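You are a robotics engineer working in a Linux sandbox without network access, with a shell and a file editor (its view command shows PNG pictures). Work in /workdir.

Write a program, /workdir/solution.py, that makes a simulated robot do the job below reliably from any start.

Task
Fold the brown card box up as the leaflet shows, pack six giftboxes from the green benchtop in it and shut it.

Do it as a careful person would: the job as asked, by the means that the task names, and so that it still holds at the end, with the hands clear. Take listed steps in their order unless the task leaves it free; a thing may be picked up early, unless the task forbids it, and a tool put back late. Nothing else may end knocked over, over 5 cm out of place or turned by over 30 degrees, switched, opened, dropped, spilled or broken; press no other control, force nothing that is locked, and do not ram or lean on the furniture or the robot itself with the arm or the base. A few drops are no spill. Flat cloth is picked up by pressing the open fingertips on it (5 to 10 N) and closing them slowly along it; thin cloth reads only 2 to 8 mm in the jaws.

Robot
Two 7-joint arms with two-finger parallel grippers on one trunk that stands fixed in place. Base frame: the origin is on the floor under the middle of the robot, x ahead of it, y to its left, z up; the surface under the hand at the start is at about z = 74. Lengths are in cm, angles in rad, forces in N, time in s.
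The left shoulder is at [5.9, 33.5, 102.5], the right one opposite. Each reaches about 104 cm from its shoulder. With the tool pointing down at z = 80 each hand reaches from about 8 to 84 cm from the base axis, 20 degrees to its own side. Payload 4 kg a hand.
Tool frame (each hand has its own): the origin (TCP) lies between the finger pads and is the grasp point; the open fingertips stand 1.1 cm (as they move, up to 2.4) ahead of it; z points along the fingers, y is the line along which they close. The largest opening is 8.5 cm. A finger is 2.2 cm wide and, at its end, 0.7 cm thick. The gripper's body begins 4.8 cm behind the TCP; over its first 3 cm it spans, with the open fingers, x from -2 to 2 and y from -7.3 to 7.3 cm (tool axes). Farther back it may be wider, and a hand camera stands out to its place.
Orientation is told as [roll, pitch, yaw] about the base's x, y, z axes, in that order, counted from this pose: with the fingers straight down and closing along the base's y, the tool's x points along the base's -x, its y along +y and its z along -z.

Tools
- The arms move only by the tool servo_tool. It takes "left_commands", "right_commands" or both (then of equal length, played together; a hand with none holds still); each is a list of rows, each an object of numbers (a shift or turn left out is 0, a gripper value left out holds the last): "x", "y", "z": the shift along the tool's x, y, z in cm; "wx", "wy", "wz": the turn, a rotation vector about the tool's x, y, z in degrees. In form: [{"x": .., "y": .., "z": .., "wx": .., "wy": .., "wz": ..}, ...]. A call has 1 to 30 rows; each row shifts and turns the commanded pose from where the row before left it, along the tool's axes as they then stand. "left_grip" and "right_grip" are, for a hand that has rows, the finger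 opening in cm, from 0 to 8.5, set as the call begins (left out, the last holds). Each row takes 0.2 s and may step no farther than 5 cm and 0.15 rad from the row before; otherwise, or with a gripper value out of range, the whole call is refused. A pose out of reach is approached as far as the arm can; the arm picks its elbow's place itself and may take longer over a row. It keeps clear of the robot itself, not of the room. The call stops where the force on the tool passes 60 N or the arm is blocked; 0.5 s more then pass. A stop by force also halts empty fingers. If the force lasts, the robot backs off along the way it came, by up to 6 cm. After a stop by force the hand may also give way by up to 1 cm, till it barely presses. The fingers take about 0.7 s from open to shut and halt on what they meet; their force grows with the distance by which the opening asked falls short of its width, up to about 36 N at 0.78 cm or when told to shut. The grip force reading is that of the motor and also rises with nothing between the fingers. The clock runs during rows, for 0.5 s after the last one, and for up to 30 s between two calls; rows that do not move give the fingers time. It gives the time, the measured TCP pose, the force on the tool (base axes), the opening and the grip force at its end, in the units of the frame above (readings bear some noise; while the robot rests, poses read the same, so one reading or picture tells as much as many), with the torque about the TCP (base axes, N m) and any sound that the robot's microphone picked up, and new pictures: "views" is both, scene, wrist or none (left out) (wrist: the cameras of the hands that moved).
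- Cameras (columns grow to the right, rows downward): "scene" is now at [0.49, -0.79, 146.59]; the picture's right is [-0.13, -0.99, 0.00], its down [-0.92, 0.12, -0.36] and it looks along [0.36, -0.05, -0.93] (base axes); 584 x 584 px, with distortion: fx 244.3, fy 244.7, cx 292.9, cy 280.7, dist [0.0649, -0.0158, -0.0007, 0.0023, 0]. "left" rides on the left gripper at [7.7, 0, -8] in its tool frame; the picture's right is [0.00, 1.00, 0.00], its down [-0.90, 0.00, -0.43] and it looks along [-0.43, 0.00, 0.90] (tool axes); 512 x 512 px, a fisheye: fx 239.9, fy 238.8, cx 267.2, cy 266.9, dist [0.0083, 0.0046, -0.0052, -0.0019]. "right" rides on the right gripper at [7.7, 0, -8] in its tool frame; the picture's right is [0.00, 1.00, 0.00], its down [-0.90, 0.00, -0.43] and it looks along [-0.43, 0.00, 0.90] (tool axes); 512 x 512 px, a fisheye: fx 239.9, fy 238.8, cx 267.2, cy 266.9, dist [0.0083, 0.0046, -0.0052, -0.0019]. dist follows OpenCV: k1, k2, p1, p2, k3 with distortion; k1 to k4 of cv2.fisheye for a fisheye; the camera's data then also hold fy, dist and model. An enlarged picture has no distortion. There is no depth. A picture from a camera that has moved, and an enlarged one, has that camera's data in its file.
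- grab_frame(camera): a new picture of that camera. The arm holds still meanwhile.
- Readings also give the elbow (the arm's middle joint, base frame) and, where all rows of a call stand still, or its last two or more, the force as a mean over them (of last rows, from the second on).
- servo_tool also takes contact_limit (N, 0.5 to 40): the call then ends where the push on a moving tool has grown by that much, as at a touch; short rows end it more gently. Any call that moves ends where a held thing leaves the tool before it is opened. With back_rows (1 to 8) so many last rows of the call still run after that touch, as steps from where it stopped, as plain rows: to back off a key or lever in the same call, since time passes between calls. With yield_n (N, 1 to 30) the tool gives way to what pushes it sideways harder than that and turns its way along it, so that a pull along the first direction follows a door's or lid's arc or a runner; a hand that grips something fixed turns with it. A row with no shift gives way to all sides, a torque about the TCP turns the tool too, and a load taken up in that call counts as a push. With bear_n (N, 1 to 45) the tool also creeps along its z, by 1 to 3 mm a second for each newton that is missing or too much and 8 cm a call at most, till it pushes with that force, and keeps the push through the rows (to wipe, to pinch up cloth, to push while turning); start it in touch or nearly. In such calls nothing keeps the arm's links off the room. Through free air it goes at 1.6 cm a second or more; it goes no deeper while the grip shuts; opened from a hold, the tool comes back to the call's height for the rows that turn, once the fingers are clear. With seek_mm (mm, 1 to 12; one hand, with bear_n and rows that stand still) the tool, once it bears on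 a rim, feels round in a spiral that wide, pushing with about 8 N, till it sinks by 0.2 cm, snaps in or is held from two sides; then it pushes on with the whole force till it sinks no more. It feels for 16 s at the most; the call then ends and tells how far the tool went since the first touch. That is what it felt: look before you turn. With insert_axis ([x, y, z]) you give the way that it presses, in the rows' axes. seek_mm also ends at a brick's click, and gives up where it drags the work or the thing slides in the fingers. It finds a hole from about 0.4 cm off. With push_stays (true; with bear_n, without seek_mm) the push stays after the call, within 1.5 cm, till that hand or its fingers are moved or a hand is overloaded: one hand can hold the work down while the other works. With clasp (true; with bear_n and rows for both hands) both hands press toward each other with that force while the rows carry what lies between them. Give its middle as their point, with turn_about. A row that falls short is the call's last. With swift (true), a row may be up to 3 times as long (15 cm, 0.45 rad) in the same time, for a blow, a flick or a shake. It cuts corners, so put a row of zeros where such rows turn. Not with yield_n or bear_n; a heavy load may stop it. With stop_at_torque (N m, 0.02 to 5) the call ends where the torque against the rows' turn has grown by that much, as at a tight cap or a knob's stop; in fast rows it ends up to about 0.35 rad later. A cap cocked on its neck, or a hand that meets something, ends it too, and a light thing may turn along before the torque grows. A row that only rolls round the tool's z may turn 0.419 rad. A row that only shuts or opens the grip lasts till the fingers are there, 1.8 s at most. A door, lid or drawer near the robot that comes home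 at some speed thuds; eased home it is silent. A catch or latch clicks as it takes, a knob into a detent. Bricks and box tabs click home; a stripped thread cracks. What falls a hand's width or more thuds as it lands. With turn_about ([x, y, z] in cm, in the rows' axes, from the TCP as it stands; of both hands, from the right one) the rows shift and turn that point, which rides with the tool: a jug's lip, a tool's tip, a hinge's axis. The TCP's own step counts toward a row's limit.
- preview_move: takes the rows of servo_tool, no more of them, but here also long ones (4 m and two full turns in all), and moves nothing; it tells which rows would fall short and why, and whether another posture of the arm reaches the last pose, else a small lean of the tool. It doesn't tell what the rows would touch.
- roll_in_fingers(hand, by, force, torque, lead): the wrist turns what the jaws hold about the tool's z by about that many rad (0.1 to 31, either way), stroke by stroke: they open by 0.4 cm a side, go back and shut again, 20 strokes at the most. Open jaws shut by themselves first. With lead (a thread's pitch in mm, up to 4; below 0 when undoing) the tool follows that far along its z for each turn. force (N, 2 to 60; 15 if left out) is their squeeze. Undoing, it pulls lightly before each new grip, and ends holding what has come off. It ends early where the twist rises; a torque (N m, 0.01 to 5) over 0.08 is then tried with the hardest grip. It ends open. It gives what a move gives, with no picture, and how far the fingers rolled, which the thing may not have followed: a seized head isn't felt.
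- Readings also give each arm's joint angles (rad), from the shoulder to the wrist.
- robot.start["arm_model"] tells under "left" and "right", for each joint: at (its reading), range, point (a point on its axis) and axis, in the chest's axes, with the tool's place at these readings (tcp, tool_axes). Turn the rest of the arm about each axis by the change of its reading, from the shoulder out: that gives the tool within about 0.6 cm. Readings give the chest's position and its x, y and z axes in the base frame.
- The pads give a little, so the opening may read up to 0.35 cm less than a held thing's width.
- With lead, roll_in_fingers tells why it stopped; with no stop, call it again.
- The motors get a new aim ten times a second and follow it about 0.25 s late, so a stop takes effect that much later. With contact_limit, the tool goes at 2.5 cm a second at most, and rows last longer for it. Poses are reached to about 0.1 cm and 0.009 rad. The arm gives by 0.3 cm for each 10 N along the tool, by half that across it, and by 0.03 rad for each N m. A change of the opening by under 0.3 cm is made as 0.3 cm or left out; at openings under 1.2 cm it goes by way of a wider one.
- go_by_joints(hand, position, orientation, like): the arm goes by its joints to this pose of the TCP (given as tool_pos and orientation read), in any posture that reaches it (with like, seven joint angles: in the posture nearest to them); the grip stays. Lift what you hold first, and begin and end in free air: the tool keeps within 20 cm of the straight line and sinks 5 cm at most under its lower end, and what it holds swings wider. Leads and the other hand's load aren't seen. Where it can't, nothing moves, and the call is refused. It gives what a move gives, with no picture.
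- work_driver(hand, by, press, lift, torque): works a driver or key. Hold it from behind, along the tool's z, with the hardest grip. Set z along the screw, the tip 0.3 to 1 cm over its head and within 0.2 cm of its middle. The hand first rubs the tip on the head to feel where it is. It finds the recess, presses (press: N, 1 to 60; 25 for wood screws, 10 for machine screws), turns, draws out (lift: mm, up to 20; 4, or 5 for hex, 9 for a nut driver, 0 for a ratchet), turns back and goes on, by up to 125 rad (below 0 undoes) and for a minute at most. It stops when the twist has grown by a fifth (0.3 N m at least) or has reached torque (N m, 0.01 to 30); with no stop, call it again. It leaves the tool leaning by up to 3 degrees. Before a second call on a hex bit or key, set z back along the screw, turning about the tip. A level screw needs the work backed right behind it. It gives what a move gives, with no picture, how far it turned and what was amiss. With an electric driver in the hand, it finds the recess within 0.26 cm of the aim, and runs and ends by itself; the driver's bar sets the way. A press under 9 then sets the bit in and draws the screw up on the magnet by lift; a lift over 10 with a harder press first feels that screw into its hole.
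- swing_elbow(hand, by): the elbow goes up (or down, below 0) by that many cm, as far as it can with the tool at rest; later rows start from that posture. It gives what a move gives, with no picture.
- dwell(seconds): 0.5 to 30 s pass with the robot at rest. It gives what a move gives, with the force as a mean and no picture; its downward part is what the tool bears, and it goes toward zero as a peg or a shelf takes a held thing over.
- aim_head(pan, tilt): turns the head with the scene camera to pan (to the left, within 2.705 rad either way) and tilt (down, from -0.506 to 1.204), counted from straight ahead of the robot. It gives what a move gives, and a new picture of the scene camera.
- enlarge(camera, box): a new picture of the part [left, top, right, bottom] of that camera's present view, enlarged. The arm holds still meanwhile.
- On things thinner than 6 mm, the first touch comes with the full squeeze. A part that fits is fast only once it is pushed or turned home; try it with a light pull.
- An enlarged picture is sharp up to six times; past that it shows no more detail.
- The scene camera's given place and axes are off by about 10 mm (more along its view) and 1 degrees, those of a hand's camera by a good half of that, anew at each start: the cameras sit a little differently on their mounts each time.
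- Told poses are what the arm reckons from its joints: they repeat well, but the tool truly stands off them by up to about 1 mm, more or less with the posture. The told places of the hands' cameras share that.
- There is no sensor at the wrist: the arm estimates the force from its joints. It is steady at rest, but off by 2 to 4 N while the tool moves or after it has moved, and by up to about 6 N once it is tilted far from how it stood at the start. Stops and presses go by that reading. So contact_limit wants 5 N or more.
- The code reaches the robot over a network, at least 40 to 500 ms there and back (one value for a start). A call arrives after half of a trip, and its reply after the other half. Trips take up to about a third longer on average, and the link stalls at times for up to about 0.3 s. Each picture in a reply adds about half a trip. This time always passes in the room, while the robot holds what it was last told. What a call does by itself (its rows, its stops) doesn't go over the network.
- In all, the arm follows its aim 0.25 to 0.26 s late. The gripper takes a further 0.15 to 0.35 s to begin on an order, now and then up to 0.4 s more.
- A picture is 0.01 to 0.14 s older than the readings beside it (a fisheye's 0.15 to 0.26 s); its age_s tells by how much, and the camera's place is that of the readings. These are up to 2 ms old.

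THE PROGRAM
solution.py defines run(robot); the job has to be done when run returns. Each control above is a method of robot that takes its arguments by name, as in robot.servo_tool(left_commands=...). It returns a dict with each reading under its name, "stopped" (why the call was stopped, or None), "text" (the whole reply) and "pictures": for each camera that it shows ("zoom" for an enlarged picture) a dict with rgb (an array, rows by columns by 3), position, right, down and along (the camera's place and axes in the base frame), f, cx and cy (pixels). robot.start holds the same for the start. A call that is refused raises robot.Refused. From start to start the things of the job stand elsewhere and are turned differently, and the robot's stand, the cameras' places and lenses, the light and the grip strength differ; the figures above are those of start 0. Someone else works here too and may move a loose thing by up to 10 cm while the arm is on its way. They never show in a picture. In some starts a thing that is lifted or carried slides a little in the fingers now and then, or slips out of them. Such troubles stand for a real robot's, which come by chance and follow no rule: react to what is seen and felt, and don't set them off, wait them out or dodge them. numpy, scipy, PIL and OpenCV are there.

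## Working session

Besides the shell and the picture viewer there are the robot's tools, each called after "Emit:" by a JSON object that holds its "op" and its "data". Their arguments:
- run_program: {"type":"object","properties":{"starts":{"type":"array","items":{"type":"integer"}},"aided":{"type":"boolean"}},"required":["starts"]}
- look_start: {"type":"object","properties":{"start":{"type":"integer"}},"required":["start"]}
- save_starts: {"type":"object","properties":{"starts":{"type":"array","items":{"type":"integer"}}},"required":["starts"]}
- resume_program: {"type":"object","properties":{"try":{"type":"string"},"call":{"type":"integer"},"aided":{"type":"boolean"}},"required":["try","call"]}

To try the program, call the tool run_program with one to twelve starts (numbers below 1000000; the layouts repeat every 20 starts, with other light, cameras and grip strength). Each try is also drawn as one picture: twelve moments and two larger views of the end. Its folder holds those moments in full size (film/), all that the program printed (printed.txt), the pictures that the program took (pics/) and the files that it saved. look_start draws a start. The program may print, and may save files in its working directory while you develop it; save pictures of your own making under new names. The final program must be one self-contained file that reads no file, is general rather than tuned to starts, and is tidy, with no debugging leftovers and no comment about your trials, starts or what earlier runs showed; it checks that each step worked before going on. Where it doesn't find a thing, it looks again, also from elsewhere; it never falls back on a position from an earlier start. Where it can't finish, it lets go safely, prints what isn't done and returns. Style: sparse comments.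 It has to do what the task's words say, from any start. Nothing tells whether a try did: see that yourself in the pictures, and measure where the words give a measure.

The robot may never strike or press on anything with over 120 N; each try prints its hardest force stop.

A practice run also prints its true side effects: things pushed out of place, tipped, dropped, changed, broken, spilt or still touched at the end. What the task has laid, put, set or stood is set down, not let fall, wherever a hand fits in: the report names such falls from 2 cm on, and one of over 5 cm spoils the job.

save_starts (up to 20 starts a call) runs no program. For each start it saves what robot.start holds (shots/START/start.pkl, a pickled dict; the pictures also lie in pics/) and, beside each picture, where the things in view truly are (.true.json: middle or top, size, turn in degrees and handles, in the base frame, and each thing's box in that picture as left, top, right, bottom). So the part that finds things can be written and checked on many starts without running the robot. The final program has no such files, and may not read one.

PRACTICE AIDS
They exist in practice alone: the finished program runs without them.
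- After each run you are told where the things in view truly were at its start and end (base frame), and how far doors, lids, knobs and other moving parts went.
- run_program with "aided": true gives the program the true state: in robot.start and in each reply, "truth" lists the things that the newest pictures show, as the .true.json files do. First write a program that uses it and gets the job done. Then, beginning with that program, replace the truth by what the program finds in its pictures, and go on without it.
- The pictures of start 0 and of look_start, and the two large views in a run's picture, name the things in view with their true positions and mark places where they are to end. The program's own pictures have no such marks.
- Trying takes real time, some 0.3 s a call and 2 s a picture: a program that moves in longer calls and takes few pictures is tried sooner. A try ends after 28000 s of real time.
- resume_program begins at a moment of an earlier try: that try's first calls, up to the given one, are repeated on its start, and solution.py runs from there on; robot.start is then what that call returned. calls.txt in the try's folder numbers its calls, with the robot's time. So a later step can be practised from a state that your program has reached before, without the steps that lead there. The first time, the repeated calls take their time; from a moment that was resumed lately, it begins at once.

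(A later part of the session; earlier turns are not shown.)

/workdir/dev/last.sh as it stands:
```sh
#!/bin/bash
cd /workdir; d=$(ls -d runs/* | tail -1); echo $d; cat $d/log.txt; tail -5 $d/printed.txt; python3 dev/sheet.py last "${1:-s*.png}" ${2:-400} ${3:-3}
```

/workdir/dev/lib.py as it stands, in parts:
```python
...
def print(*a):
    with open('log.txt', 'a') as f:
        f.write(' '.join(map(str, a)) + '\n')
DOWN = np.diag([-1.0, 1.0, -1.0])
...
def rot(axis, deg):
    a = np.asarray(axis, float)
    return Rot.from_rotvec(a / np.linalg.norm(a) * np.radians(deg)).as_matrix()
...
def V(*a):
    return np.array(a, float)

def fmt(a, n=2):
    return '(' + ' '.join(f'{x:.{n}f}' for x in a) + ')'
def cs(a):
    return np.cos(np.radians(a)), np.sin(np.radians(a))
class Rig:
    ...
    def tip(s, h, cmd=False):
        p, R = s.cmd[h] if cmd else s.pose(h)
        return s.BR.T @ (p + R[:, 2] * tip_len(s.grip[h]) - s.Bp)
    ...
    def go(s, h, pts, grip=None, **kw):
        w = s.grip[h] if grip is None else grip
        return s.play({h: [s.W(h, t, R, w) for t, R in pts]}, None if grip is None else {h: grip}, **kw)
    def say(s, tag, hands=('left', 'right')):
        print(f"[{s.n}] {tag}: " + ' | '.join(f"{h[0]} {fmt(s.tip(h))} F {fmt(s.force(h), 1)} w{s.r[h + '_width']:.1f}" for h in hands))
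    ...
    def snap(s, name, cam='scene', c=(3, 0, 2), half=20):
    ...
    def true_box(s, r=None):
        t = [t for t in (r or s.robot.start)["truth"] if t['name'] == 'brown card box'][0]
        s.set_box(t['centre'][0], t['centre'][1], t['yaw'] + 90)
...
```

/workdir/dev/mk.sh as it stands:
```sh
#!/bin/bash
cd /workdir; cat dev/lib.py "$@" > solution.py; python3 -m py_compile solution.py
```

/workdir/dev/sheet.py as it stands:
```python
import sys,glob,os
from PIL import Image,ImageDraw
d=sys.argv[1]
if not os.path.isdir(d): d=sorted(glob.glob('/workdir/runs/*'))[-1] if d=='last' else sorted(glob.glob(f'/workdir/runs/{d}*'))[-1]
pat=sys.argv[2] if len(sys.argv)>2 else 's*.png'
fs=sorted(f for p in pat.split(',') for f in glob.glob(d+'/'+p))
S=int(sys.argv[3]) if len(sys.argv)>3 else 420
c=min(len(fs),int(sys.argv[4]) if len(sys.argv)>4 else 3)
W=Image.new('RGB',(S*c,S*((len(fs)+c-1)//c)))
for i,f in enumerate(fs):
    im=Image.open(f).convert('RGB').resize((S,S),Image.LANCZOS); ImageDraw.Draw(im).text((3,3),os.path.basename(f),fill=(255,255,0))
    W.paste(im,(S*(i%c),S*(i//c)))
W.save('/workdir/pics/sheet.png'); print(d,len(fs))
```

View /workdir/pics/sheet.png

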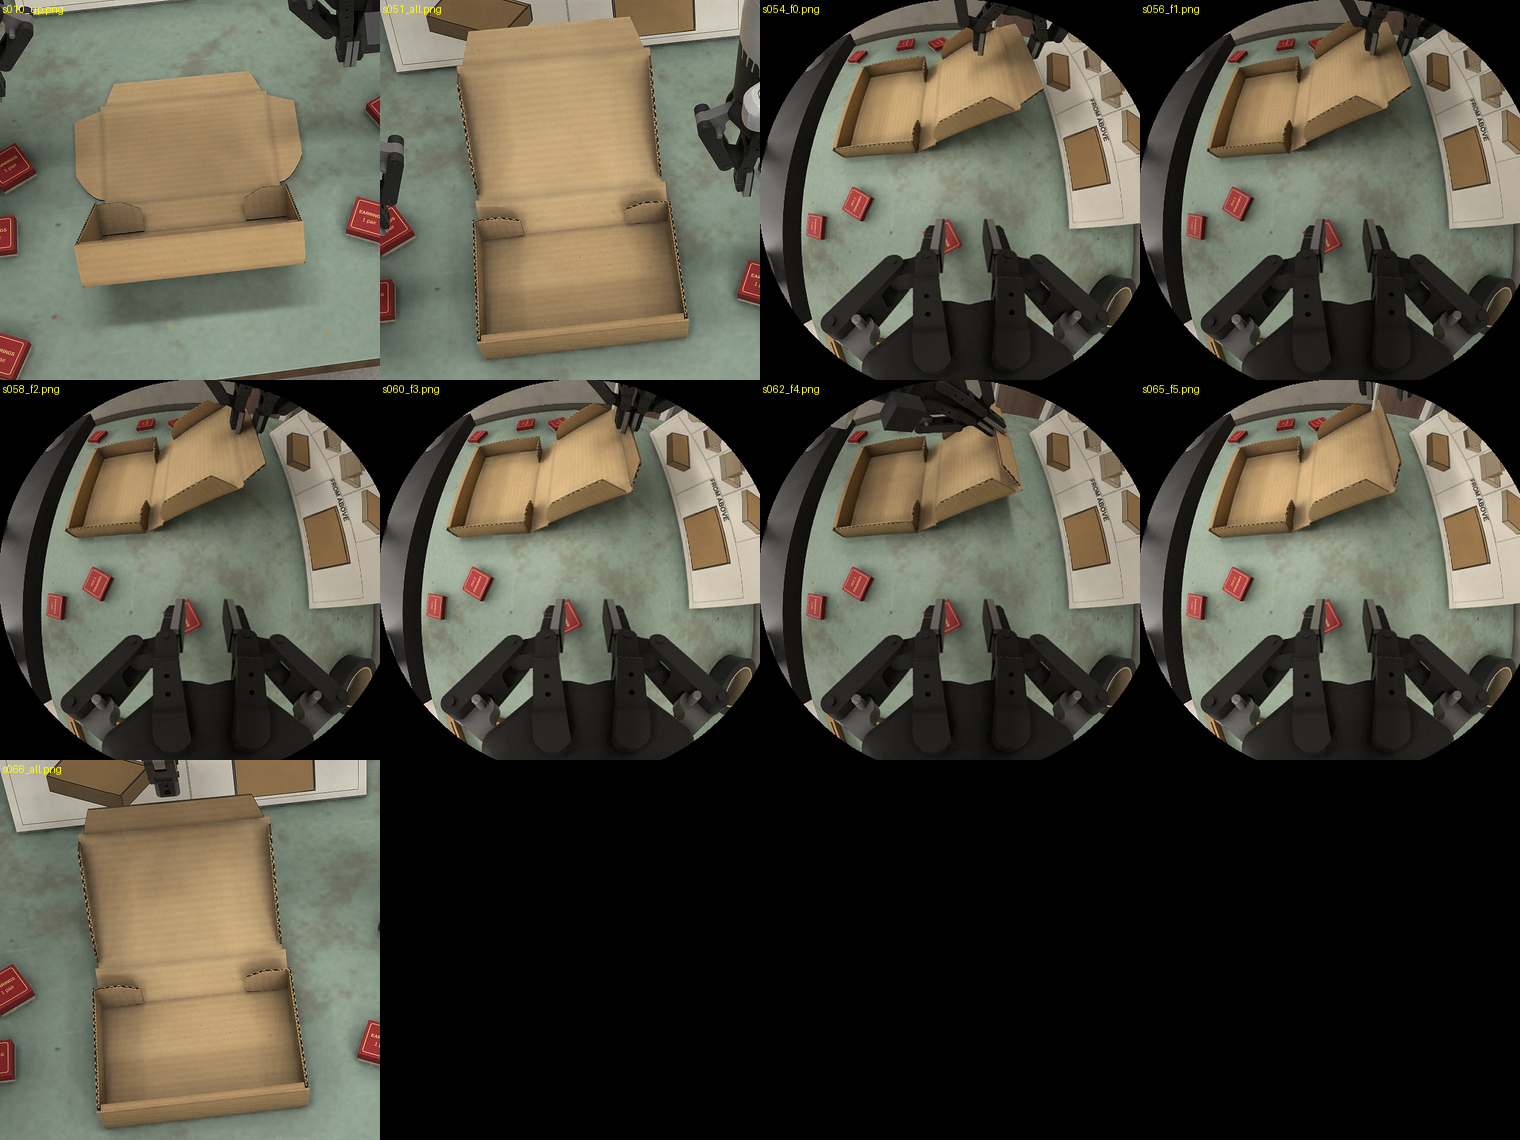

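```bash
cd /workdir
cat > dev/st5.py <<'E'
def shut(g):
    g.go('left', [((10, 18, 22), DOWN)], grip=0)
    Rh = rot(X, 12) @ rot(Y, -20) @ DOWN
    g.go('right', [((0, -18, 14), DOWN), ((-8, -10, 12), Rh), ((-7.7, -1.5, 8), Rh), ((-7.7, -1.5, 4.6), Rh)], grip=0)
    g.go('right', [((-7.9, -1.5, 3.1), Rh)] * 2, step=0.2); g.say('held')
    def at(psi, r=11.5):
        a = min(psi, 90); c, s = cs(a); C, S = cs(psi)
        P = V(7.15 + 3.91 * c + r * C, 1, 0.125 + 3.91 * s + r * S)
        return (P + V(S, 0, -C) * 0.125 + X * 1.1, rot(X, -25) @ rot(Y, 5) @ DOWN)
    R = at(0)[1]
    g.go('left', [((23.5, 6, 20), R), ((23.5, 1, 8.3), R), ((19, 1, 9.6), R)])
    g.go('left', [at(a) for a in np.linspace(55, 152, 28)]); g.say('p'); g.snap('c', c=(3, 0, 5), half=16)
    Rt = rot(X, 20) @ rot(Y, -12) @ DOWN
    def face(b, th, d=1.9, off=0.125):
        e = V(-cs(b)[0], 0, cs(b)[1]); f = V(-cs(b - th)[0], 0, cs(b - th)[1]); n = V(cs(b - th)[1], 0, cs(b - th)[0])
        return V(7.15, -3, 4.035) + 13.28 * e + d * f + n * off + Rt[:, 0] * 1.1
    g.go('right', [((-7.9, -1.5, 5), Rh), ((-11, -3, 6), Rh), ((-11.5, -3, 11.5), Rt), (face(28, 52, off=1.5), Rt)], step=2)
    g.go('right', [(face(28, 52), Rt), (face(25, 56), Rt)], step=0.3); g.say('take'); g.snap('c', c=(3, 0, 5), half=16)
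    g.go('left', [(at(152)[0] + V(1, 0, 3), R), ((10.5, 1, 14), R)])
    g.go('left', [((10.5, -3, 10), DOWN), ((10.0, -3, 3.0), DOWN), ((8.6, -3, 3.0), DOWN)], grip=8.5, step=1.5); g.say('stop'); g.snap('c', c=(3, 0, 5), half=16)
    lag = V(0, 0, 0)
    for b, th in ((22, 66), (20, 77), (18, 87), (17, 95), (16.5, 101), (16, 102), (13, 102), (10.5, 100)):
        p = face(b, th) + lag
        g.go('right', [(p, Rt)] * 2, step=0.3)
        lag = p - g.tip('right') + X * (g.tip('left')[0] - 8.4)
        g.say(f'{b}/{th} lag {fmt(lag)}'); g.snap('t', c=(0, 0, 5), half=14)
    p = g.tip('right')
    g.go('right', [(p + V(-0.4, 0, 0.1), Rt), (p + V(-2, 0, 0.3), Rt)], step=0.15); g.say('off'); g.snap('u', c=(0, 0, 5), half=14)
    g.go('right', [((-9, -2, 10), Rt), ((-4, -2, 10), Rt), ((-4, -2, 7), Rt)], step=1.5)
    g.go('right', [((-4, -2, 4.0), Rt)], step=0.3); g.say('home'); g.snap('u', c=(0, 0, 5), half=14)
    g.go('right', [((-4, -2, 9), Rt), ((-4, -18, 12), Rt)], step=1.5)
    g.go('left', [((11, -3, 3.5), DOWN), ((11, -3, 10), DOWN), ((5, 18, 14), DOWN)], step=1.5); g.snap('v', c=(0, 0, 5), half=14)
    g.robot.dwell(seconds=30); g.snap('v', c=(0, 0, 5), half=14)
E
cat > dev/x.py <<'E'
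def run(robot):
    g = Rig(robot); g.true_box(robot.grab_frame(camera='scene')); g.n += 1
    shut(g)
E
dev/mk.sh dev/st1.py dev/st2.py dev/st3.py dev/st4.py dev/st5.py dev/x.py
```

```text
(no output)
```

Emit:
{"op": "resume_program", "data": {"try": "runs/033_start0", "call": 219, "aided": true}}

```text
start 0: the program ran to its end; ended at 576 s after 54 calls; force stops 0; side effects: none; picture: runs/034_start0/film.png
truly, at the start (base frame, cm): brown card box middle [42.2, 2.9, 74.1], turned -91.0 degrees; giftbox middle [28.6, 23.1, 74.8], turned -115.0 degrees; brown card box inside top [42.4, 2.9, 74.3], turned -91.0 degrees; giftbox middle [42.4, 23.7, 74.8], turned -90.0 degrees; giftbox middle [52.7, -21.5, 74.8], turned -63.0 degrees; giftbox middle [29.4, -20.5, 74.8], turned -96.0 degrees; giftbox middle [51.0, 22.2, 74.8], turned -61.0 degrees; giftbox middle [38.8, -16.4, 74.8], turned -116.0 degrees; brown card box right back ear middle [51.0, -9.3, 74.1], turned to 0.0 degrees (shut 90.0, open 0.0); brown card box right lid wing middle [60.0, -8.6, 74.1], turned to 0.0 degrees (shut 90.0, open 0.0); brown card box right side middle [42.0, -9.2, 74.1], turned to 0.0 degrees (shut 90.0, open 0.0); brown card box left back ear middle [51.5, 14.8, 74.1], turned to 0.0 degrees (shut 90.0, open 0.0); brown card box left side middle [42.5, 15.0, 74.1], turned to 0.0 degrees (shut 90.0, open 0.0); brown card box back wall middle [51.3, 2.8, 74.1], turned to -0.0 degrees (shut 90.0, open 0.0); brown card box lid middle [59.9, 2.6, 74.1], turned to 0.0 degrees (shut 90.0, open 0.0); brown card box right front ear middle [32.7, -9.0, 74.1], turned to 0.0 degrees (shut 90.0, open 0.0)
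truly, at the end (base frame, cm): brown card box middle [40.6, 2.6, 74.1], turned -91.0 degrees; giftbox middle [28.6, 23.1, 74.8], turned -115.0 degrees; brown card box inside top [40.8, 2.6, 74.3], turned -91.0 degrees; giftbox middle [42.4, 23.7, 74.8], turned -90.0 degrees; giftbox middle [52.7, -21.5, 74.8], turned -63.0 degrees; giftbox middle [29.4, -20.5, 74.8], turned -96.0 degrees; giftbox middle [51.0, 22.2, 74.8], turned -61.0 degrees; giftbox middle [38.8, -16.4, 74.8], turned -116.0 degrees; brown card box right side middle [40.4, -7.6, 76.1], turned to 90.2 degrees (shut 90.0, open 0.0); brown card box left lid wing middle [41.3, 12.2, 76.3], turned to 93.6 degrees (shut 90.0, open 0.0); brown card box left side middle [40.8, 12.7, 76.1], turned to 89.8 degrees (shut 90.0, open 0.0); brown card box right lid wing middle [40.9, -7.0, 76.3], turned to 93.6 degrees (shut 90.0, open 0.0); brown card box left back ear middle [47.6, 10.4, 76.1], turned to 89.3 degrees (shut 90.0, open 0.0); brown card box right front ear middle [33.6, -5.0, 76.1], turned to 89.5 degrees (shut 90.0, open 0.0); brown card box right back ear middle [47.3, -5.5, 76.1], turned to 89.3 degrees (shut 90.0, open 0.0); brown card box lid middle [41.3, 2.6, 77.8], turned to 95.5 degrees (shut 90.0, open 0.0)
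truly, parts that move: brown card box right back ear turns from 90 (shut) to 0 (open) degrees: 0 at the start, 0 to 89.9 on the way, 89.3 at the end; brown card box right lid wing turns from 90 (shut) to 0 (open) degrees: 0 at the start, 0 to 159 on the way, 93.6 at the end; brown card box right side turns from 90 (shut) to 0 (open) degrees: 0 at the start, 0 to 90.4 on the way, 90.2 at the end; brown card box left back ear turns from 90 (shut) to 0 (open) degrees: 0 at the start, 0 to 89.3 on the way, 89.3 at the end; brown card box left side turns from 90 (shut) to 0 (open) degrees: 0 at the start, 0 to 89.9 on the way, 89.8 at the end; brown card box back wall turns from 90 (shut) to 0 (open) degrees: -0 at the start, -0 to 90.6 on the way, 87 at the end; brown card box lid turns from 90 (shut) to 0 (open) degrees: 0 at the start, -0.2 to 95.5 on the way, 95.5 at the end; brown card box right front ear turns from 90 (shut) to 0 (open) degrees: 0 at the start, 0 to 89.5 on the way, 89.5 at the end
```

```bash
cd /workdir; dev/last.sh 's*.png' 300 5
```

```text
runs/034_start0
[4] held: l (10.05 17.97 22.04) F (0.9 -0.8 0.6) w0.0 | r (-7.83 -1.51 3.85) F (1.8 -1.3 16.6) w0.0
[6] p: l (-1.86 0.99 9.50) F (2.9 -0.1 1.5) w0.0 | r (-7.91 -1.49 3.82) F (0.1 -1.2 16.6) w0.0
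[7] c: BOX (0.0 0.0 0.2) dyaw -0 tilt 1 S:?/90 F:89/93/86 B:?/62/52 W:95/94 
[9] take: l (-1.82 0.98 9.50) F (1.6 -0.2 0.7) w0.0 | r (-7.78 -3.01 8.62) F (1.2 -0.2 3.2) w0.0
[10] c: S:90/? F:89/93/86 B:?/65/52 W:95/94 
[12] stop: l (8.66 -3.03 2.94) F (0.7 0.1 -0.7) w8.5 | r (-7.78 -3.00 8.61) F (1.5 0.6 2.6) w0.0
[13] c: EB:?/90 F:89/93/86 B:91/65/52 W:?/94 
[14] 22/66 lag (0.43 0.03 0.11): l (8.71 -3.02 2.94) F (1.7 0.1 -0.5) w8.5 | r (-7.82 -2.95 7.45) F (-0.9 -0.2 3.2) w0.0
[15] t: BOX (0.3 0.1 0.1) dyaw -0 tilt 0 EB:?/90 F:89/93/86 B:90/69/57 W:?/94 
[16] 20/77 lag (0.61 0.07 0.13): l (8.77 -3.02 2.93) F (3.4 -0.3 -0.9) w8.5 | r (-7.35 -2.96 6.82) F (-1.7 0.9 2.8) w0.0
[17] t: BOX (0.3 0.1 0.1) dyaw -0 tilt 0 EB:?/90 F:89/93/86 B:90/70/75 W:?/94 
[18] 18/87 lag (0.68 0.08 0.07): l (8.82 -3.00 2.91) F (5.0 0.6 -0.5) w8.5 | r (-7.01 -2.94 6.25) F (-3.4 0.0 3.3) w0.0
[19] t: BOX (0.4 0.1 0.1) dyaw -0 tilt 0 EB:?/90 F:89/93/86 B:90/72/86 W:?/94 
[20] 17/95 lag (0.74 0.05 0.13): l (8.85 -2.94 2.91) F (5.8 0.4 -0.9) w8.5 | r (-6.76 -2.89 5.81) F (-4.9 -2.1 3.5) w0.0
[21] t: BOX (0.4 0.1 0.1) dyaw -0 tilt 0 EB:?/90 F:89/93/86 B:90/74/94 W:?/94 
[22] 16.5/101 lag (0.86 0.03 0.14): l (8.88 -2.94 2.91) F (6.4 0.1 -1.2) w8.5 | r (-6.61 -2.90 5.70) F (-5.7 -0.6 2.5) w0.0
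[23] t: BOX (0.4 0.1 0.1) dyaw -0 tilt 0 EB:?/90 F:89/93/86 B:89/74/99 W:?/94 
[24] 16/102 lag (0.87 0.03 0.05): l (8.89 -2.94 2.91) F (6.5 0.0 -1.1) w8.5 | r (-6.47 -2.92 5.68) F (-6.2 -0.7 3.0) w0.0
[25] t: BOX (0.4 0.1 0.1) dyaw -0 tilt 0 EB:?/90 F:89/93/86 B:89/74/103 W:?/94 
[26] 13/102 lag (0.79 0.00 0.04): l (8.88 -2.94 2.92) F (6.4 0.2 -0.7) w8.5 | r (-6.47 -2.90 4.92) F (-4.0 -0.6 1.7) w0.0
[27] t: BOX (0.4 0.1 0.2) dyaw -0 tilt 0 EB:?/90 F:89/93/86 B:89/77/105 W:?/94 
[28] 10.5/100 lag (0.72 0.01 0.08): l (8.83 -2.97 2.93) F (5.7 0.1 -0.7) w8.5 | r (-6.63 -2.93 4.30) F (-3.8 -0.8 1.2) w0.0
[29] t: BOX (0.4 0.1 0.2) dyaw -0 tilt 0 EB:?/90 F:89/93/86 B:90/80/103 W:?/94 
[30] off: l (8.61 -2.97 2.92) F (1.2 0.2 -0.6) w8.5 | r (-8.80 -2.96 4.57) F (0.7 0.0 0.3) w0.0
[31] u: EB:?/89 F:89/93/86 B:85/83/89 W:?/94 
[33] home: l (8.61 -2.97 2.92) F (1.2 0.1 -0.5) w8.5 | r (-4.13 -1.95 3.94) F (0.1 -0.9 4.6) w0.0
[34] u: EB:?/89 F:89/93/86 B:87/96/84 W:?/94 
[37] v: S:90/90 EF:?/90 EB:89/89 B:?/96/? W:94/94 
[38] v: S:90/90 EF:?/90 EB:89/89 B:?/96/? W:94/94 
/workdir/runs/034_start0 15
```

View /workdir/pics/sheet.png

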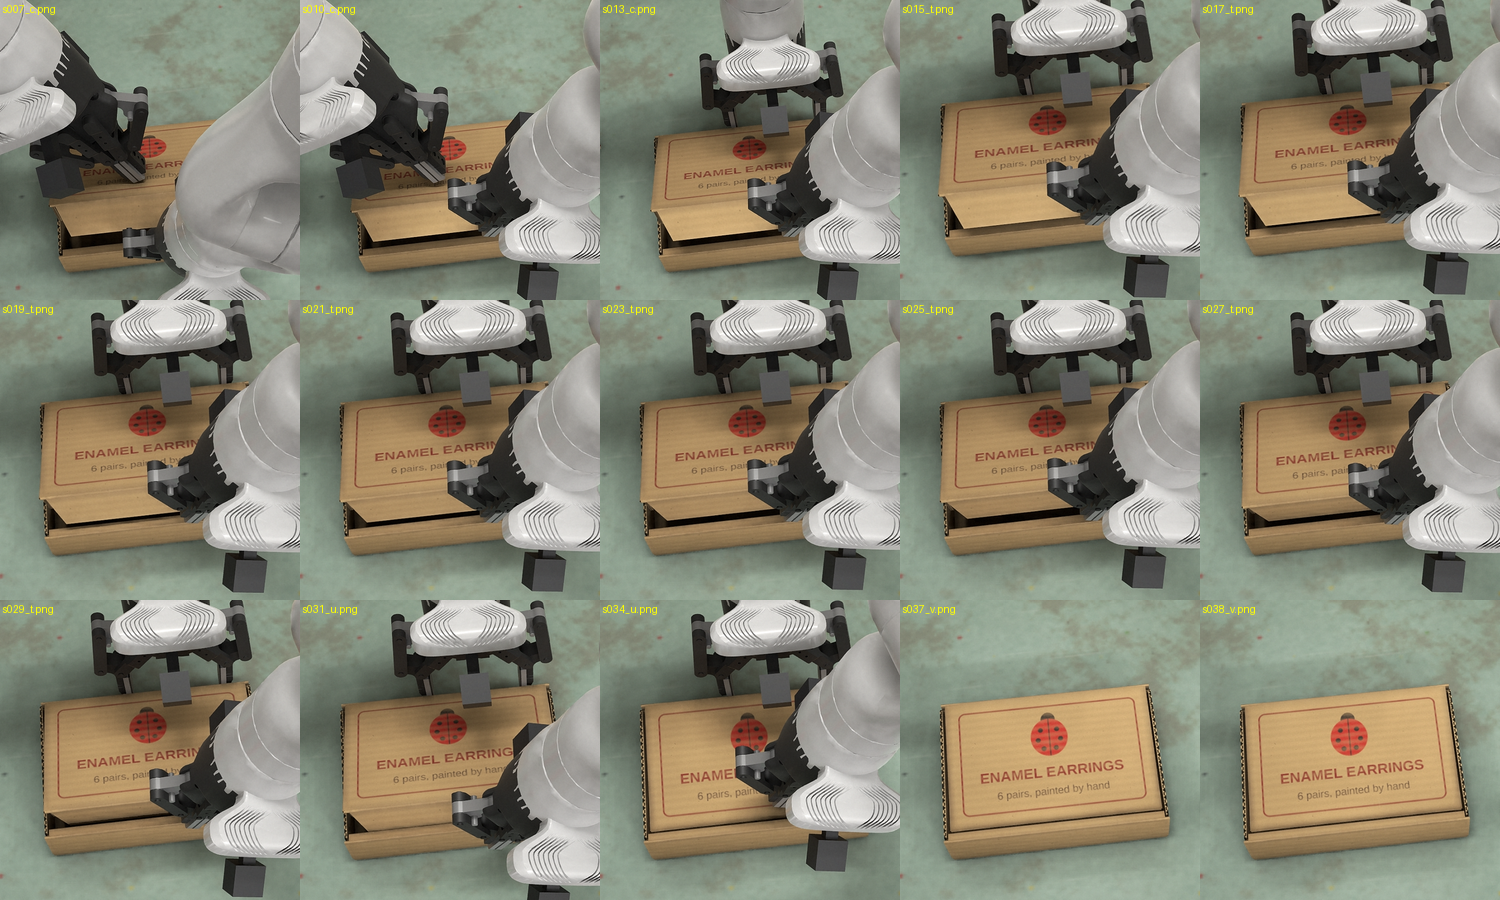

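```bash
cd /workdir
ls shots/0 shots/0/pics; python3 - <<'E'
import json,glob,numpy as np,pickle
for k in range(20):
    T={}
    L=[]
    for f in glob.glob(f'shots/{k}/pics/*.true.json'):
        d=json.load(open(f))
        L+= d if isinstance(d,list) else d.get('things',d)
    b=[t for t in L if t['name']=='brown card box'][0]
    x,y=b['centre'][:2]; yaw=b['yaw']+90; c,s=np.cos(np.radians(yaw)),np.sin(np.radians(yaw))
    G=sorted({(round((t['centre'][0]-x)*c+(t['centre'][1]-y)*s),round(-(t['centre'][0]-x)*s+(t['centre'][1]-y)*c)) for t in L if t['name']=='giftbox'},key=lambda p:(p[1]>0,p[0]))
    st=pickle.load(open(f'shots/{k}/start.pkl','rb'))
    print(k,(x,y),round(yaw),G,'L',np.round(st['left_tool_pos']),'R',np.round(st['right_tool_pos']),{t['name'] for t in L if not t['name'].startswith(('brown','gift'))})
print(st.keys()); print(L[0]); print({k:v for k,v in st['pictures']['left'].items() if k!='rgb'})
E
```

```text
shots/0:
pics
start.pkl

shots/0/pics:
000_left.json
000_left.png
000_left.true.json
000_right.json
000_right.png
000_right.true.json
000_scene.json
000_scene.png
000_scene.true.json
0 (42.2, 2.9) -1 [(-12, -24), (-3, -19), (11, -24), (-14, 20), (0, 21), (8, 19)] L [ 48.  25. 102.] R [ 52. -15.  98.] set()
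1 (38.3, -2.6) 16 [(-19, -18), (-4, -30), (6, -20), (-1, 24), (5, 22), (16, 19)] L [51. 18. 98.] R [ 50. -21. 104.] set()
2 (44.3, 9.2) -3 [(-2, -22), (6, -21), (14, -18), (-9, 24), (1, 27), (19, 22)] L [ 48.  32. 100.] R [ 53. -11. 101.] {'yellow earring card'}
3 (51.9, -7.4) -11 [(-2, -19), (11, -24), (13, -17), (-17, 20), (-7, 21), (13, 18)] L [ 53.  10. 102.] R [ 47. -27. 108.] set()
4 (48.1, -3.3) -6 [(-11, -21), (0, -22), (12, -19), (-14, 22), (-3, 22), (11, 18)] L [ 50.  21. 104.] R [ 53. -33. 102.] {'card holder', 'green earring card', 'yellow earring card', 'red earring card'}
5 (39.4, -1.3) 21 [(-15, -19), (-6, -21), (9, -24), (4, 28), (14, 22), (22, 17)] L [ 48.  26. 106.] R [ 44. -14. 108.] set()
6 (38.1, 7.0) -21 [(2, -25), (11, -18), (19, -24), (-16, 17), (-3, 20), (5, 25)] L [50. 32. 98.] R [ 52. -15. 101.] set()
7 (43.0, 8.8) 10 [(-12, -23), (-4, -30), (14, -20), (-11, 22), (0, 21), (10, 22)] L [ 50.  38. 102.] R [ 52. -15. 104.] {'yellow earring card'}
8 (49.4, -4.4) 6 [(-16, -18), (-9, -20), (5, -20), (-5, 20), (2, 25), (10, 27)] L [ 44.  14. 107.] R [ 50. -22. 104.] {'green earring card', 'yellow earring card'}
9 (55.6, 6.5) -4 [(-11, -25), (1, -23), (14, -18), (-18, 18), (-4, 24), (8, 24)] L [ 47.  27. 106.] R [ 52. -15. 101.] {'green earring card', 'yellow earring card'}
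10 (35.6, -7.8) 10 [(-10, -20), (-2, -21), (6, -23), (-8, 18), (5, 25), (24, 21)] L [ 44.  13. 106.] R [ 46. -29. 104.] {'green earring card', 'yellow earring card'}
11 (49.0, -8.2) 11 [(-12, -25), (-3, -19), (6, -21), (0, 24), (8, 22), (15, 20)] L [ 44.  13. 105.] R [ 53. -28.  97.] {'green earring card'}
12 (50.3, 2.7) -15 [(-5, -25), (4, -28), (12, -21), (-11, 22), (-1, 20), (11, 25)] L [ 47.  27. 105.] R [ 50. -21. 104.] {'green earring card', 'yellow earring card'}
13 (37.5, 0.0) 6 [(-12, -22), (-1, -20), (18, -22), (-5, 25), (3, 26), (13, 23)] L [51. 18. 98.] R [ 44. -13. 105.] set()
14 (53.5, 8.0) -9 [(-8, -19), (4, -21), (14, -18), (-16, 25), (-10, 18), (4, 19)] L [ 51.  37. 106.] R [ 52. -16. 103.] {'green earring card', 'yellow earring card', 'red earring card'}
15 (51.0, 4.5) -20 [(2, -21), (12, -22), (18, -18), (-17, 19), (-10, 20), (11, 21)] L [ 48.  25. 107.] R [ 45. -11. 107.] set()
16 (38.1, 6.0) -11 [(-6, -19), (3, -20), (12, -20), (-16, 23), (-8, 22), (-3, 30)] L [ 46.  28. 104.] R [ 45.  -9. 105.] set()
17 (38.5, 0.0) -10 [(-10, -19), (2, -24), (18, -17), (-17, 16), (-9, 19), (17, 19)] L [ 50.  22. 101.] R [ 49. -24. 104.] {'yellow earring card'}
18 (47.1, -13.1) 27 [(-21, -13), (-12, -18), (16, -17), (-2, 21), (8, 22), (18, 21)] L [ 57.   5. 106.] R [ 52. -35.  98.] {'green earring card', 'yellow earring card'}
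19 (35.1, -9.0) -13 [(-4, -20), (5, -27), (10, -18), (-15, 18), (-7, 19), (4, 21)] L [ 54.   7. 103.] R [ 51. -44. 100.] {'green earring card', 'card holder', 'red earring card', 'yellow earring card'}
dict_keys(['stopped', 'text', 't', 'left_tool_pos', 'left_orientation', 'left_force', 'left_ft_torque', 'left_width', 'left_gripper_force', 'left_joint angles', 'left_elbow', 'right_tool_pos', 'right_orientation', 'right_force', 'right_ft_torque', 'right_width', 'right_gripper_force', 'right_joint angles', 'right_elbow', 'chest position', 'chest axes', 'head pan, tilt', 'pictures', 'arm_model'])
{'name': 'brown card box', 'centre': [35.1, -9.0, 74.1], 'size': [20.3, 14.3, 0.3], 'yaw': -103.0, 'tilt': 0, 'foot_top_z': [74.0, 74.3], 'box': [277, 235, 353, 288]}
{'position': array([ 46.23,   7.21, 111.34]), 'right': array([-6.e-04,  1.e+00,  4.e-04]), 'down': array([9.024e-01, 4.000e-04, 4.309e-01]), 'along': array([ 4.309e-01,  7.000e-04, -9.024e-01]), 'f': 239.9, 'cx': 267.2, 'cy': 266.9, 'fy': 238.8, 'dist': array([ 0.0083,  0.0046, -0.0052, -0.0019]), 'model': 'fisheye', 'age_s': 0.211}
```

```bash
cd /workdir; python3 - <<'E'
import pickle,numpy as np
from PIL import Image,ImageDraw
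W=Image.new('RGB',(5*380,4*250))
for k in range(20):
    st=pickle.load(open(f'shots/{k}/start.pkl','rb'))
    im=Image.fromarray(st['pictures']['scene']['rgb']).crop((90,70,510,346)).resize((380,250),Image.LANCZOS); ImageDraw.Draw(im).text((3,3),str(k),fill=(255,255,0))
    W.paste(im,(380*(k%5),250*(k//5)))
W.save('pics/all0.png')
E
```

```text
(no output)
```

View /workdir/pics/all0.png

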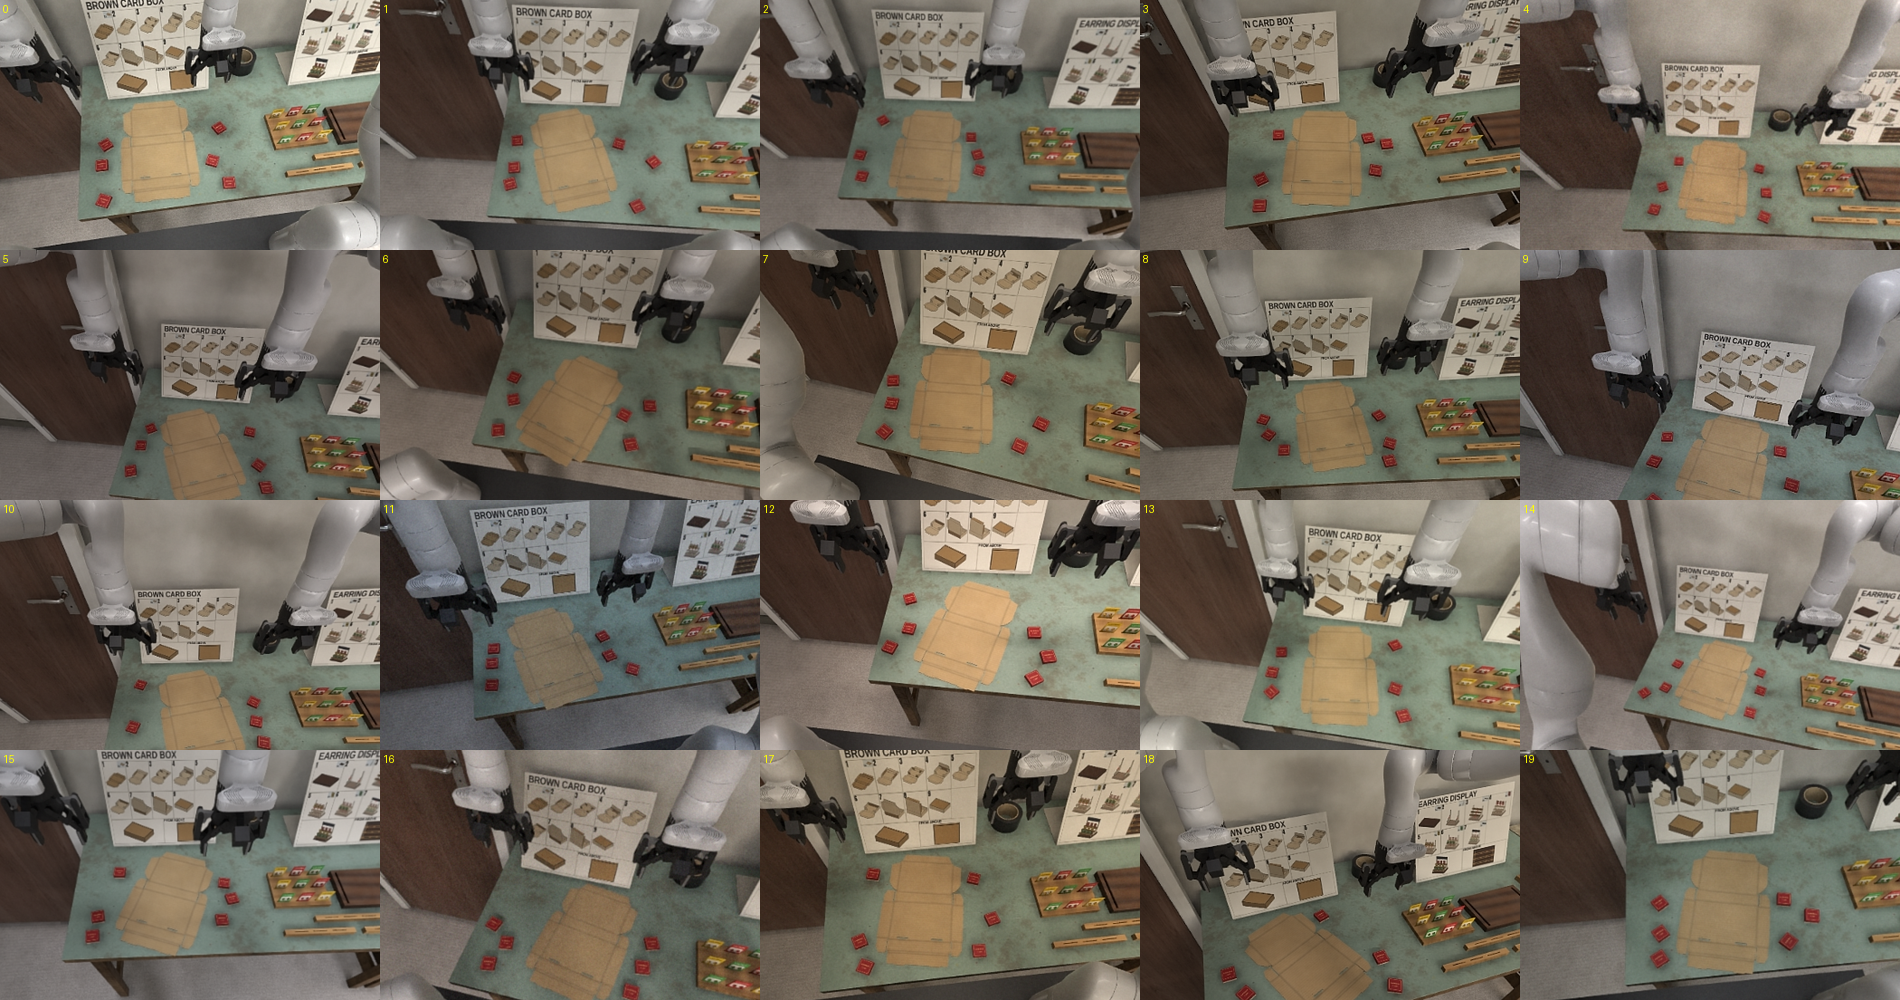

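```bash
cd /workdir; for r in 023 025 026 027; do echo "== $r"; sed -n '/^def run/,$p' runs/${r}_start0/solution.py; cut -c1-150 runs/${r}_start0/log.txt; done; cat dev/arm.py; python3 -c "
import pickle
st=pickle.load(open('shots/0/start.pkl','rb')); print(st['arm_model']['left'])"
```

```text
== 023
def run(robot):
    g = Rig(robot); g.true_box()
    tilt(g, -1, 70, 30, 8); g.true_box(g.r)
    g.go('left', [((-8, 14, 14), DOWN)])
    g.go('right', [((4, -6, 9), DOWN)], grip=0)
    hold(g, -1, 4, 3, rot(X, 20) @ rot(Y, 15) @ DOWN, 38)
    stage2b(g)
[2] pinched: l (-0.02 10.14 1.26) F (-0.7 1.6 -0.2) w0.3 | r (0.08 -10.12 1.09) F (-0.1 0.4 0.0) w0.3
[3] tilted: l (2.17 10.17 7.12) F (-0.1 -1.5 4.2) w0.3 | r (2.07 -10.10 7.18) F (0.8 -0.1 8.7) w0.3
[4] tilt: BOX (3.0 0.1 6.7) dyaw -1 tilt 66 S:90/89 EF:90/88 EB:89/87 F:66/?/? 
[5] tilt: BOX (3.0 0.1 6.7) dyaw -1 tilt 66 S:90/89 EF:90/88 EB:89/87 F:66/?/? 
[7] back: l (0.20 10.17 1.61) F (-0.0 1.8 7.7) w0.3 | r (0.18 -10.10 1.45) F (-3.0 0.9 6.8) w0.3
9 S:87/88 EF:90/88 EB:89/87 
hold (-2.3 -3.4 14.0) (0.4 1.6 24.5) (-1.4 -1.5 30.8) (3.67 -3.43 -1.15) (4.04 -3.00 0.47)
[17] t0: l (-12.48 -0.03 5.75) F (1.1 -0.2 -0.8) w4.2
[18] b: S:?/88 EF:90/88 EB:?/87 F:36/0/0 
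[19] t30: l (-8.01 -0.08 6.81) F (-0.7 -1.2 2.1) w4.2
[20] b: S:?/88 EF:90/88 EB:?/87 F:47/34/12 
[21] t60: l (-6.46 -0.14 5.60) F (-4.0 -0.3 7.1) w4.2
[22] b: S:?/88 EF:90/88 EB:?/87 F:66/35/11 
[23] t90: l (-5.63 -0.05 3.63) F (-4.0 -0.2 2.9) w4.2
[24] b: S:?/88 EF:90/89 EB:?/87 F:82/23/8 
[25] d1: l (-5.57 -0.00 2.84) F (-4.2 -0.9 0.7) w4.2
[26] c: S:?/88 EF:90/89 EB:?/87 F:80/23/8 
[27] d2: l (-5.78 -0.02 2.34) F (-2.7 -0.4 1.3) w3.4
[28] c: S:?/88 EF:90/89 EB:?/87 F:86/23/8 
[29] d3: l (-6.29 -0.01 1.72) F (-1.2 0.1 2.5) w2.3
[30] c: S:?/88 EF:90/89 EB:?/87 F:86/22/8 
[31] d4: l (-6.74 -0.05 1.52) F (-1.3 0.4 3.2) w1.2
[32] c: S:?/88 EF:90/89 EB:?/87 F:88/13/4 
[33] d5: l (-7.07 -0.09 1.38) F (-4.7 0.9 7.3) w0.3
[34] c: S:?/88 EF:90/89 EB:?/87 F:89/5/1 
== 025
def run(robot):
    g = Rig(robot); g.true_box(robot.grab_frame(camera='right')); g.n += 1
    precrease(g); tuck(g)
[3] t0: l (-8.34 -0.02 6.86) F (-0.7 -0.5 0.5) w0.0
[4] t60: l (-4.38 -0.07 5.67) F (-3.7 1.1 3.3) w0.0
[5] p: S:?/87 EF:106/106 EB:?/87 F:92/50/12 
[6] t90: l (-3.89 -0.11 4.36) F (-0.7 0.7 6.7) w0.0
[7] p: S:?/87 EF:104/103 EB:?/87 F:91/79/10 
[8] t110: l (-3.81 -0.09 4.01) F (-5.6 2.8 16.3) w0.0
[9] p: S:?/88 EF:104/103 EB:?/87 F:91/82/15 
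[10] t132: l (-3.56 -0.14 2.68) F (-0.1 -0.3 9.2) w0.0
[11] p: S:?/92 EF:95/95 EB:?/87 F:91/99/23 
[14] rel: S:?/88 EF:?/89 EB:89/87 F:53/58/9 
[16] t90: l (-5.39 -0.05 3.45) F (0.1 -3.1 2.8) w4.2
[17] b: S:?/88 EF:90/89 EB:?/87 F:88/76/12 
[18] d1: l (-5.28 0.05 2.85) F (1.1 0.3 3.2) w4.2
[19] c: S:?/89 EF:90/89 EB:?/87 F:88/91/15 
[20] d2: l (-5.70 -0.10 2.54) F (-0.3 0.9 5.3) w3.4
[21] c: S:?/90 EF:90/90 EB:?/87 F:87/98/24 
[22] d3: l (-6.10 -0.11 2.13) F (1.1 0.8 9.5) w2.5
[23] c: S:?/90 EF:90/90 EB:?/87 F:88/98/42 
[24] d4: l (-6.39 -0.10 1.91) F (2.9 0.4 13.3) w1.8
[25] c: S:?/90 EF:89/89 EB:?/87 F:88/97/59 
[26] d5: l (-6.41 -0.10 1.94) F (4.4 3.2 19.6) w1.8
[27] c: S:?/90 EF:89/89 EB:?/87 F:88/95/63 
== 026
def run(robot):
    g = Rig(robot); g.true_box(); h = 'left'; g.grip[h] = 1.8
    g.go(h, [lead(g, -4.7, 1.5, 0, 2.7), lead(g, -4.7, 0.65, 0, 2.7)], grip=2.7, step=0.3); g.say('low', (h,)); g.snap('c', 'right')
    for w, z in ((1.9, 0.65), (1.3, 0.7), (0, 0.8)):
        g.go(h, [((-7.3 + max(w, 0.9) / 2, 0, z), lean_out(0))] * 4, grip=w, step=0.3); g.say(f'w{w}', (h,)); print(g.r['left_gripper_force']); g.snap('c', 'right')
    g.go(h, [((-6.85, 0, 0.0), lean_out(0))] * 3, step=0.2); g.say('down', (h,)); g.snap('c', 'right')
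    g.go(h, [((-6.7, 0, 0.8), lean_out(0))] * 3, grip=1.3); g.say('open', (h,)); g.snap('c', 'right')
    g.go(h, [((-6.5, 0, 0.8), lean_out(0))] * 3, grip=2.5); g.say('open', (h,)); g.snap('c', 'right')
[1] low: l (-6.33 -0.04 0.27) F (2.5 2.1 10.7) w2.8
[2] c: S:?/90 EF:89/89 EB:?/87 F:88/97/59 
[3] w1.9: l (-6.19 -0.03 0.26) F (7.0 0.5 8.3) w2.4
15.9
[4] c: S:?/90 EF:89/89 EB:?/87 F:88/94/64 
[5] w1.3: l (-6.55 -0.07 0.30) F (7.4 0.5 7.0) w1.7
14.0
[6] c: S:?/88 EF:89/89 EB:?/87 F:88/76/93 
[7] w0: l (-6.95 -0.06 0.35) F (6.0 0.4 6.6) w0.9
32.4
[8] c: S:?/88 EF:90/90 EB:?/87 F:90/70/110 
[9] down: l (-6.94 -0.06 0.33) F (3.9 3.8 24.5) w0.9
[10] c: S:?/88 EF:90/90 EB:?/87 F:90/73/108 
[11] open: l (-7.13 -0.06 0.29) F (1.2 -0.4 6.7) w1.3
[12] c: S:?/88 EF:90/90 EB:?/87 F:90/75/106 
[13] open: l (-6.99 -0.06 0.13) F (0.6 -1.7 4.4) w2.6
[14] c: S:?/88 EF:90/90 EB:?/87 F:89/77/102 
== 027
def run(robot):
    g = Rig(robot); g.true_box(); h = 'left'; g.grip[h] = 2.5
    R = lean_out(0)
    g.go(h, [((-6.8, 0, 7), R)], step=1); g.say('up', (h,))
    g.go(h, [((-6.5, 0, 6), R)] * 3, grip=0); g.say('up', (h,))
    for z in (4.4, 4.0, 3.7, 3.4, 3.1, 2.8):
        g.go(h, [((-6.5, 0, z), R)] * 2, step=0.3); g.say(f'z{z}', (h,)); print([l for l in g.r['text'].split('\n') if not l.startswith(('left', 'right', 'chest', 'head'))], [k for k in g.r if k not in robot.start]); g.snap('c', 'right')
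    g.go(h, [((-6.5, 0, 8), R)], step=0.5); g.snap('c', 'right'); g.snap('c', 'left')
    rise(g, 'right')
    g.play({h: [g.W(h, (-3, sg * 18, 14), DOWN, 0)] for sg, h in HAND.items()}, views='both'); print(g.n, g.truth(g.r)); g.snap('all')
[1] up: l (-6.87 0.07 6.85) F (-0.0 1.0 -0.8) w2.5
[2] up: l (-6.54 0.12 5.82) F (-0.1 0.4 0.5) w0.0
[3] z4.4: l (-6.50 0.08 4.31) F (0.8 1.0 2.8) w0.0
['t: 298.4'] ["left joints allow a turn about the tool's z of"]
[4] c: S:?/88 EF:?/90 EB:89/87 F:89/79/100 
   SOUND ['heard: click, click']
[5] z4.0: l (-6.49 0.08 4.26) F (0.1 2.5 11.3) w0.0
['t: 300.2', 'heard: click, click'] ["left joints allow a turn about the tool's z of", 'heard']
[6] c: S:?/88 EF:?/90 EB:89/87 F:89/81/98 
[7] z3.7: l (-6.42 0.08 4.22) F (-0.5 3.9 17.5) w0.0
['t: 301.8'] ["left joints allow a turn about the tool's z of"]
[8] c: S:?/88 EF:?/90 EB:89/87 F:90/83/96 
[9] z3.4: l (-6.39 0.09 4.17) F (0.2 4.2 20.8) w0.0
['t: 303.4'] ["left joints allow a turn about the tool's z of"]
[10] c: S:?/89 EF:?/90 EB:89/87 F:90/87/92 
[11] z3.1: l (-6.35 0.09 4.15) F (-0.4 4.8 26.2) w0.0
['t: 305.0'] ["left joints allow a turn about the tool's z of"]
[12] c: S:?/89 EF:?/91 EB:89/87 F:91/90/89 
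[13] z2.8: l (-6.34 0.08 4.13) F (-0.2 5.9 32.7) w0.0
['t: 306.6'] ["left joints allow a turn about the tool's z of"]
[14] c: S:?/89 EF:?/91 EB:89/87 F:91/92/87 
[16] c: S:?/90 EF:?/90 EB:89/87 F:89/93/86 
[17] c: S:?/90 EF:?/90 EB:89/87 F:89/93/86 
19 BOX (-0.2 -0.3 0.1) dyaw -0 tilt 0 S:90/90 EB:89/87 F:89/93/86 
[20] all: BOX (-0.2 -0.3 0.1) dyaw -0 tilt 0 S:90/90 EB:89/87 F:89/93/86 
import numpy as np, pickle
from scipy.spatial.transform import Rotation as Rot
class Arm:
    def __init__(s, start, hand):
        m = start['arm_model'][hand]
        s.m = m
        s.q0, s.P, s.A, s.rng = (np.array(m[k], float) for k in ('at', 'point', 'axis', 'range'))
        s.A /= np.linalg.norm(s.A, axis=1)[:, None]
        s.tcp = np.array(m['tcp'], float); s.R0 = np.array(m['tool_axes'], float).T
        s.c = np.array(start['chest position'], float)
    def fk(s, q):
        R, t = np.eye(3), np.zeros(3); P, A = [], []
        for i in range(7):
            P.append(R @ s.P[i] + t); A.append(R @ s.A[i])
            Q = Rot.from_rotvec(s.A[i] * (q[i] - s.q0[i])).as_matrix()
            t = t + R @ (s.P[i] - Q @ s.P[i]); R = R @ Q
        p = R @ s.tcp + t; P = np.array(P); A = np.array(A)
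        return p + s.c, R @ s.R0, np.r_[np.cross(A, p - P).T, A.T], P + s.c
{'at': [-0.185, 0.35186, -0.50213, 1.56172, 0.17401, 1.27165, 2.79968], 'range': [[-3.05433, 3.05433], [-2.19911, 2.19911], [-3.05433, 3.05433], [0.03491, 2.53073], [-3.05433, 3.05433], [-2.04204, 2.04204], [-3.05433, 3.05433]], 'point': [[6.0, 33.0, -12.84], [5.9, 33.53, 0.0], [12.91, 35.49, 19.75], [19.86, 36.22, 39.6], [38.45, 28.93, 33.59], [47.98, 25.51, 30.48], [47.99, 25.48, 13.74]], 'axis': [[0.0, 0.0, -1.0], [-0.184, 0.9829, 0.0], [0.3388, 0.0634, 0.9387], [0.2828, 0.9447, -0.1659], [0.9004, -0.321, -0.2935], [0.3357, 0.942, -0.0004], [0.0011, -0.0008, -1.0]], 'slides': [False, False, False, False, False, False, False], 'tcp': [48.01, 25.47, -0.47], 'tool_axes': [[-1.0, 0.0004, -0.0011], [0.0004, 1.0, -0.0008], [0.0011, -0.0008, -1.0]]}
```

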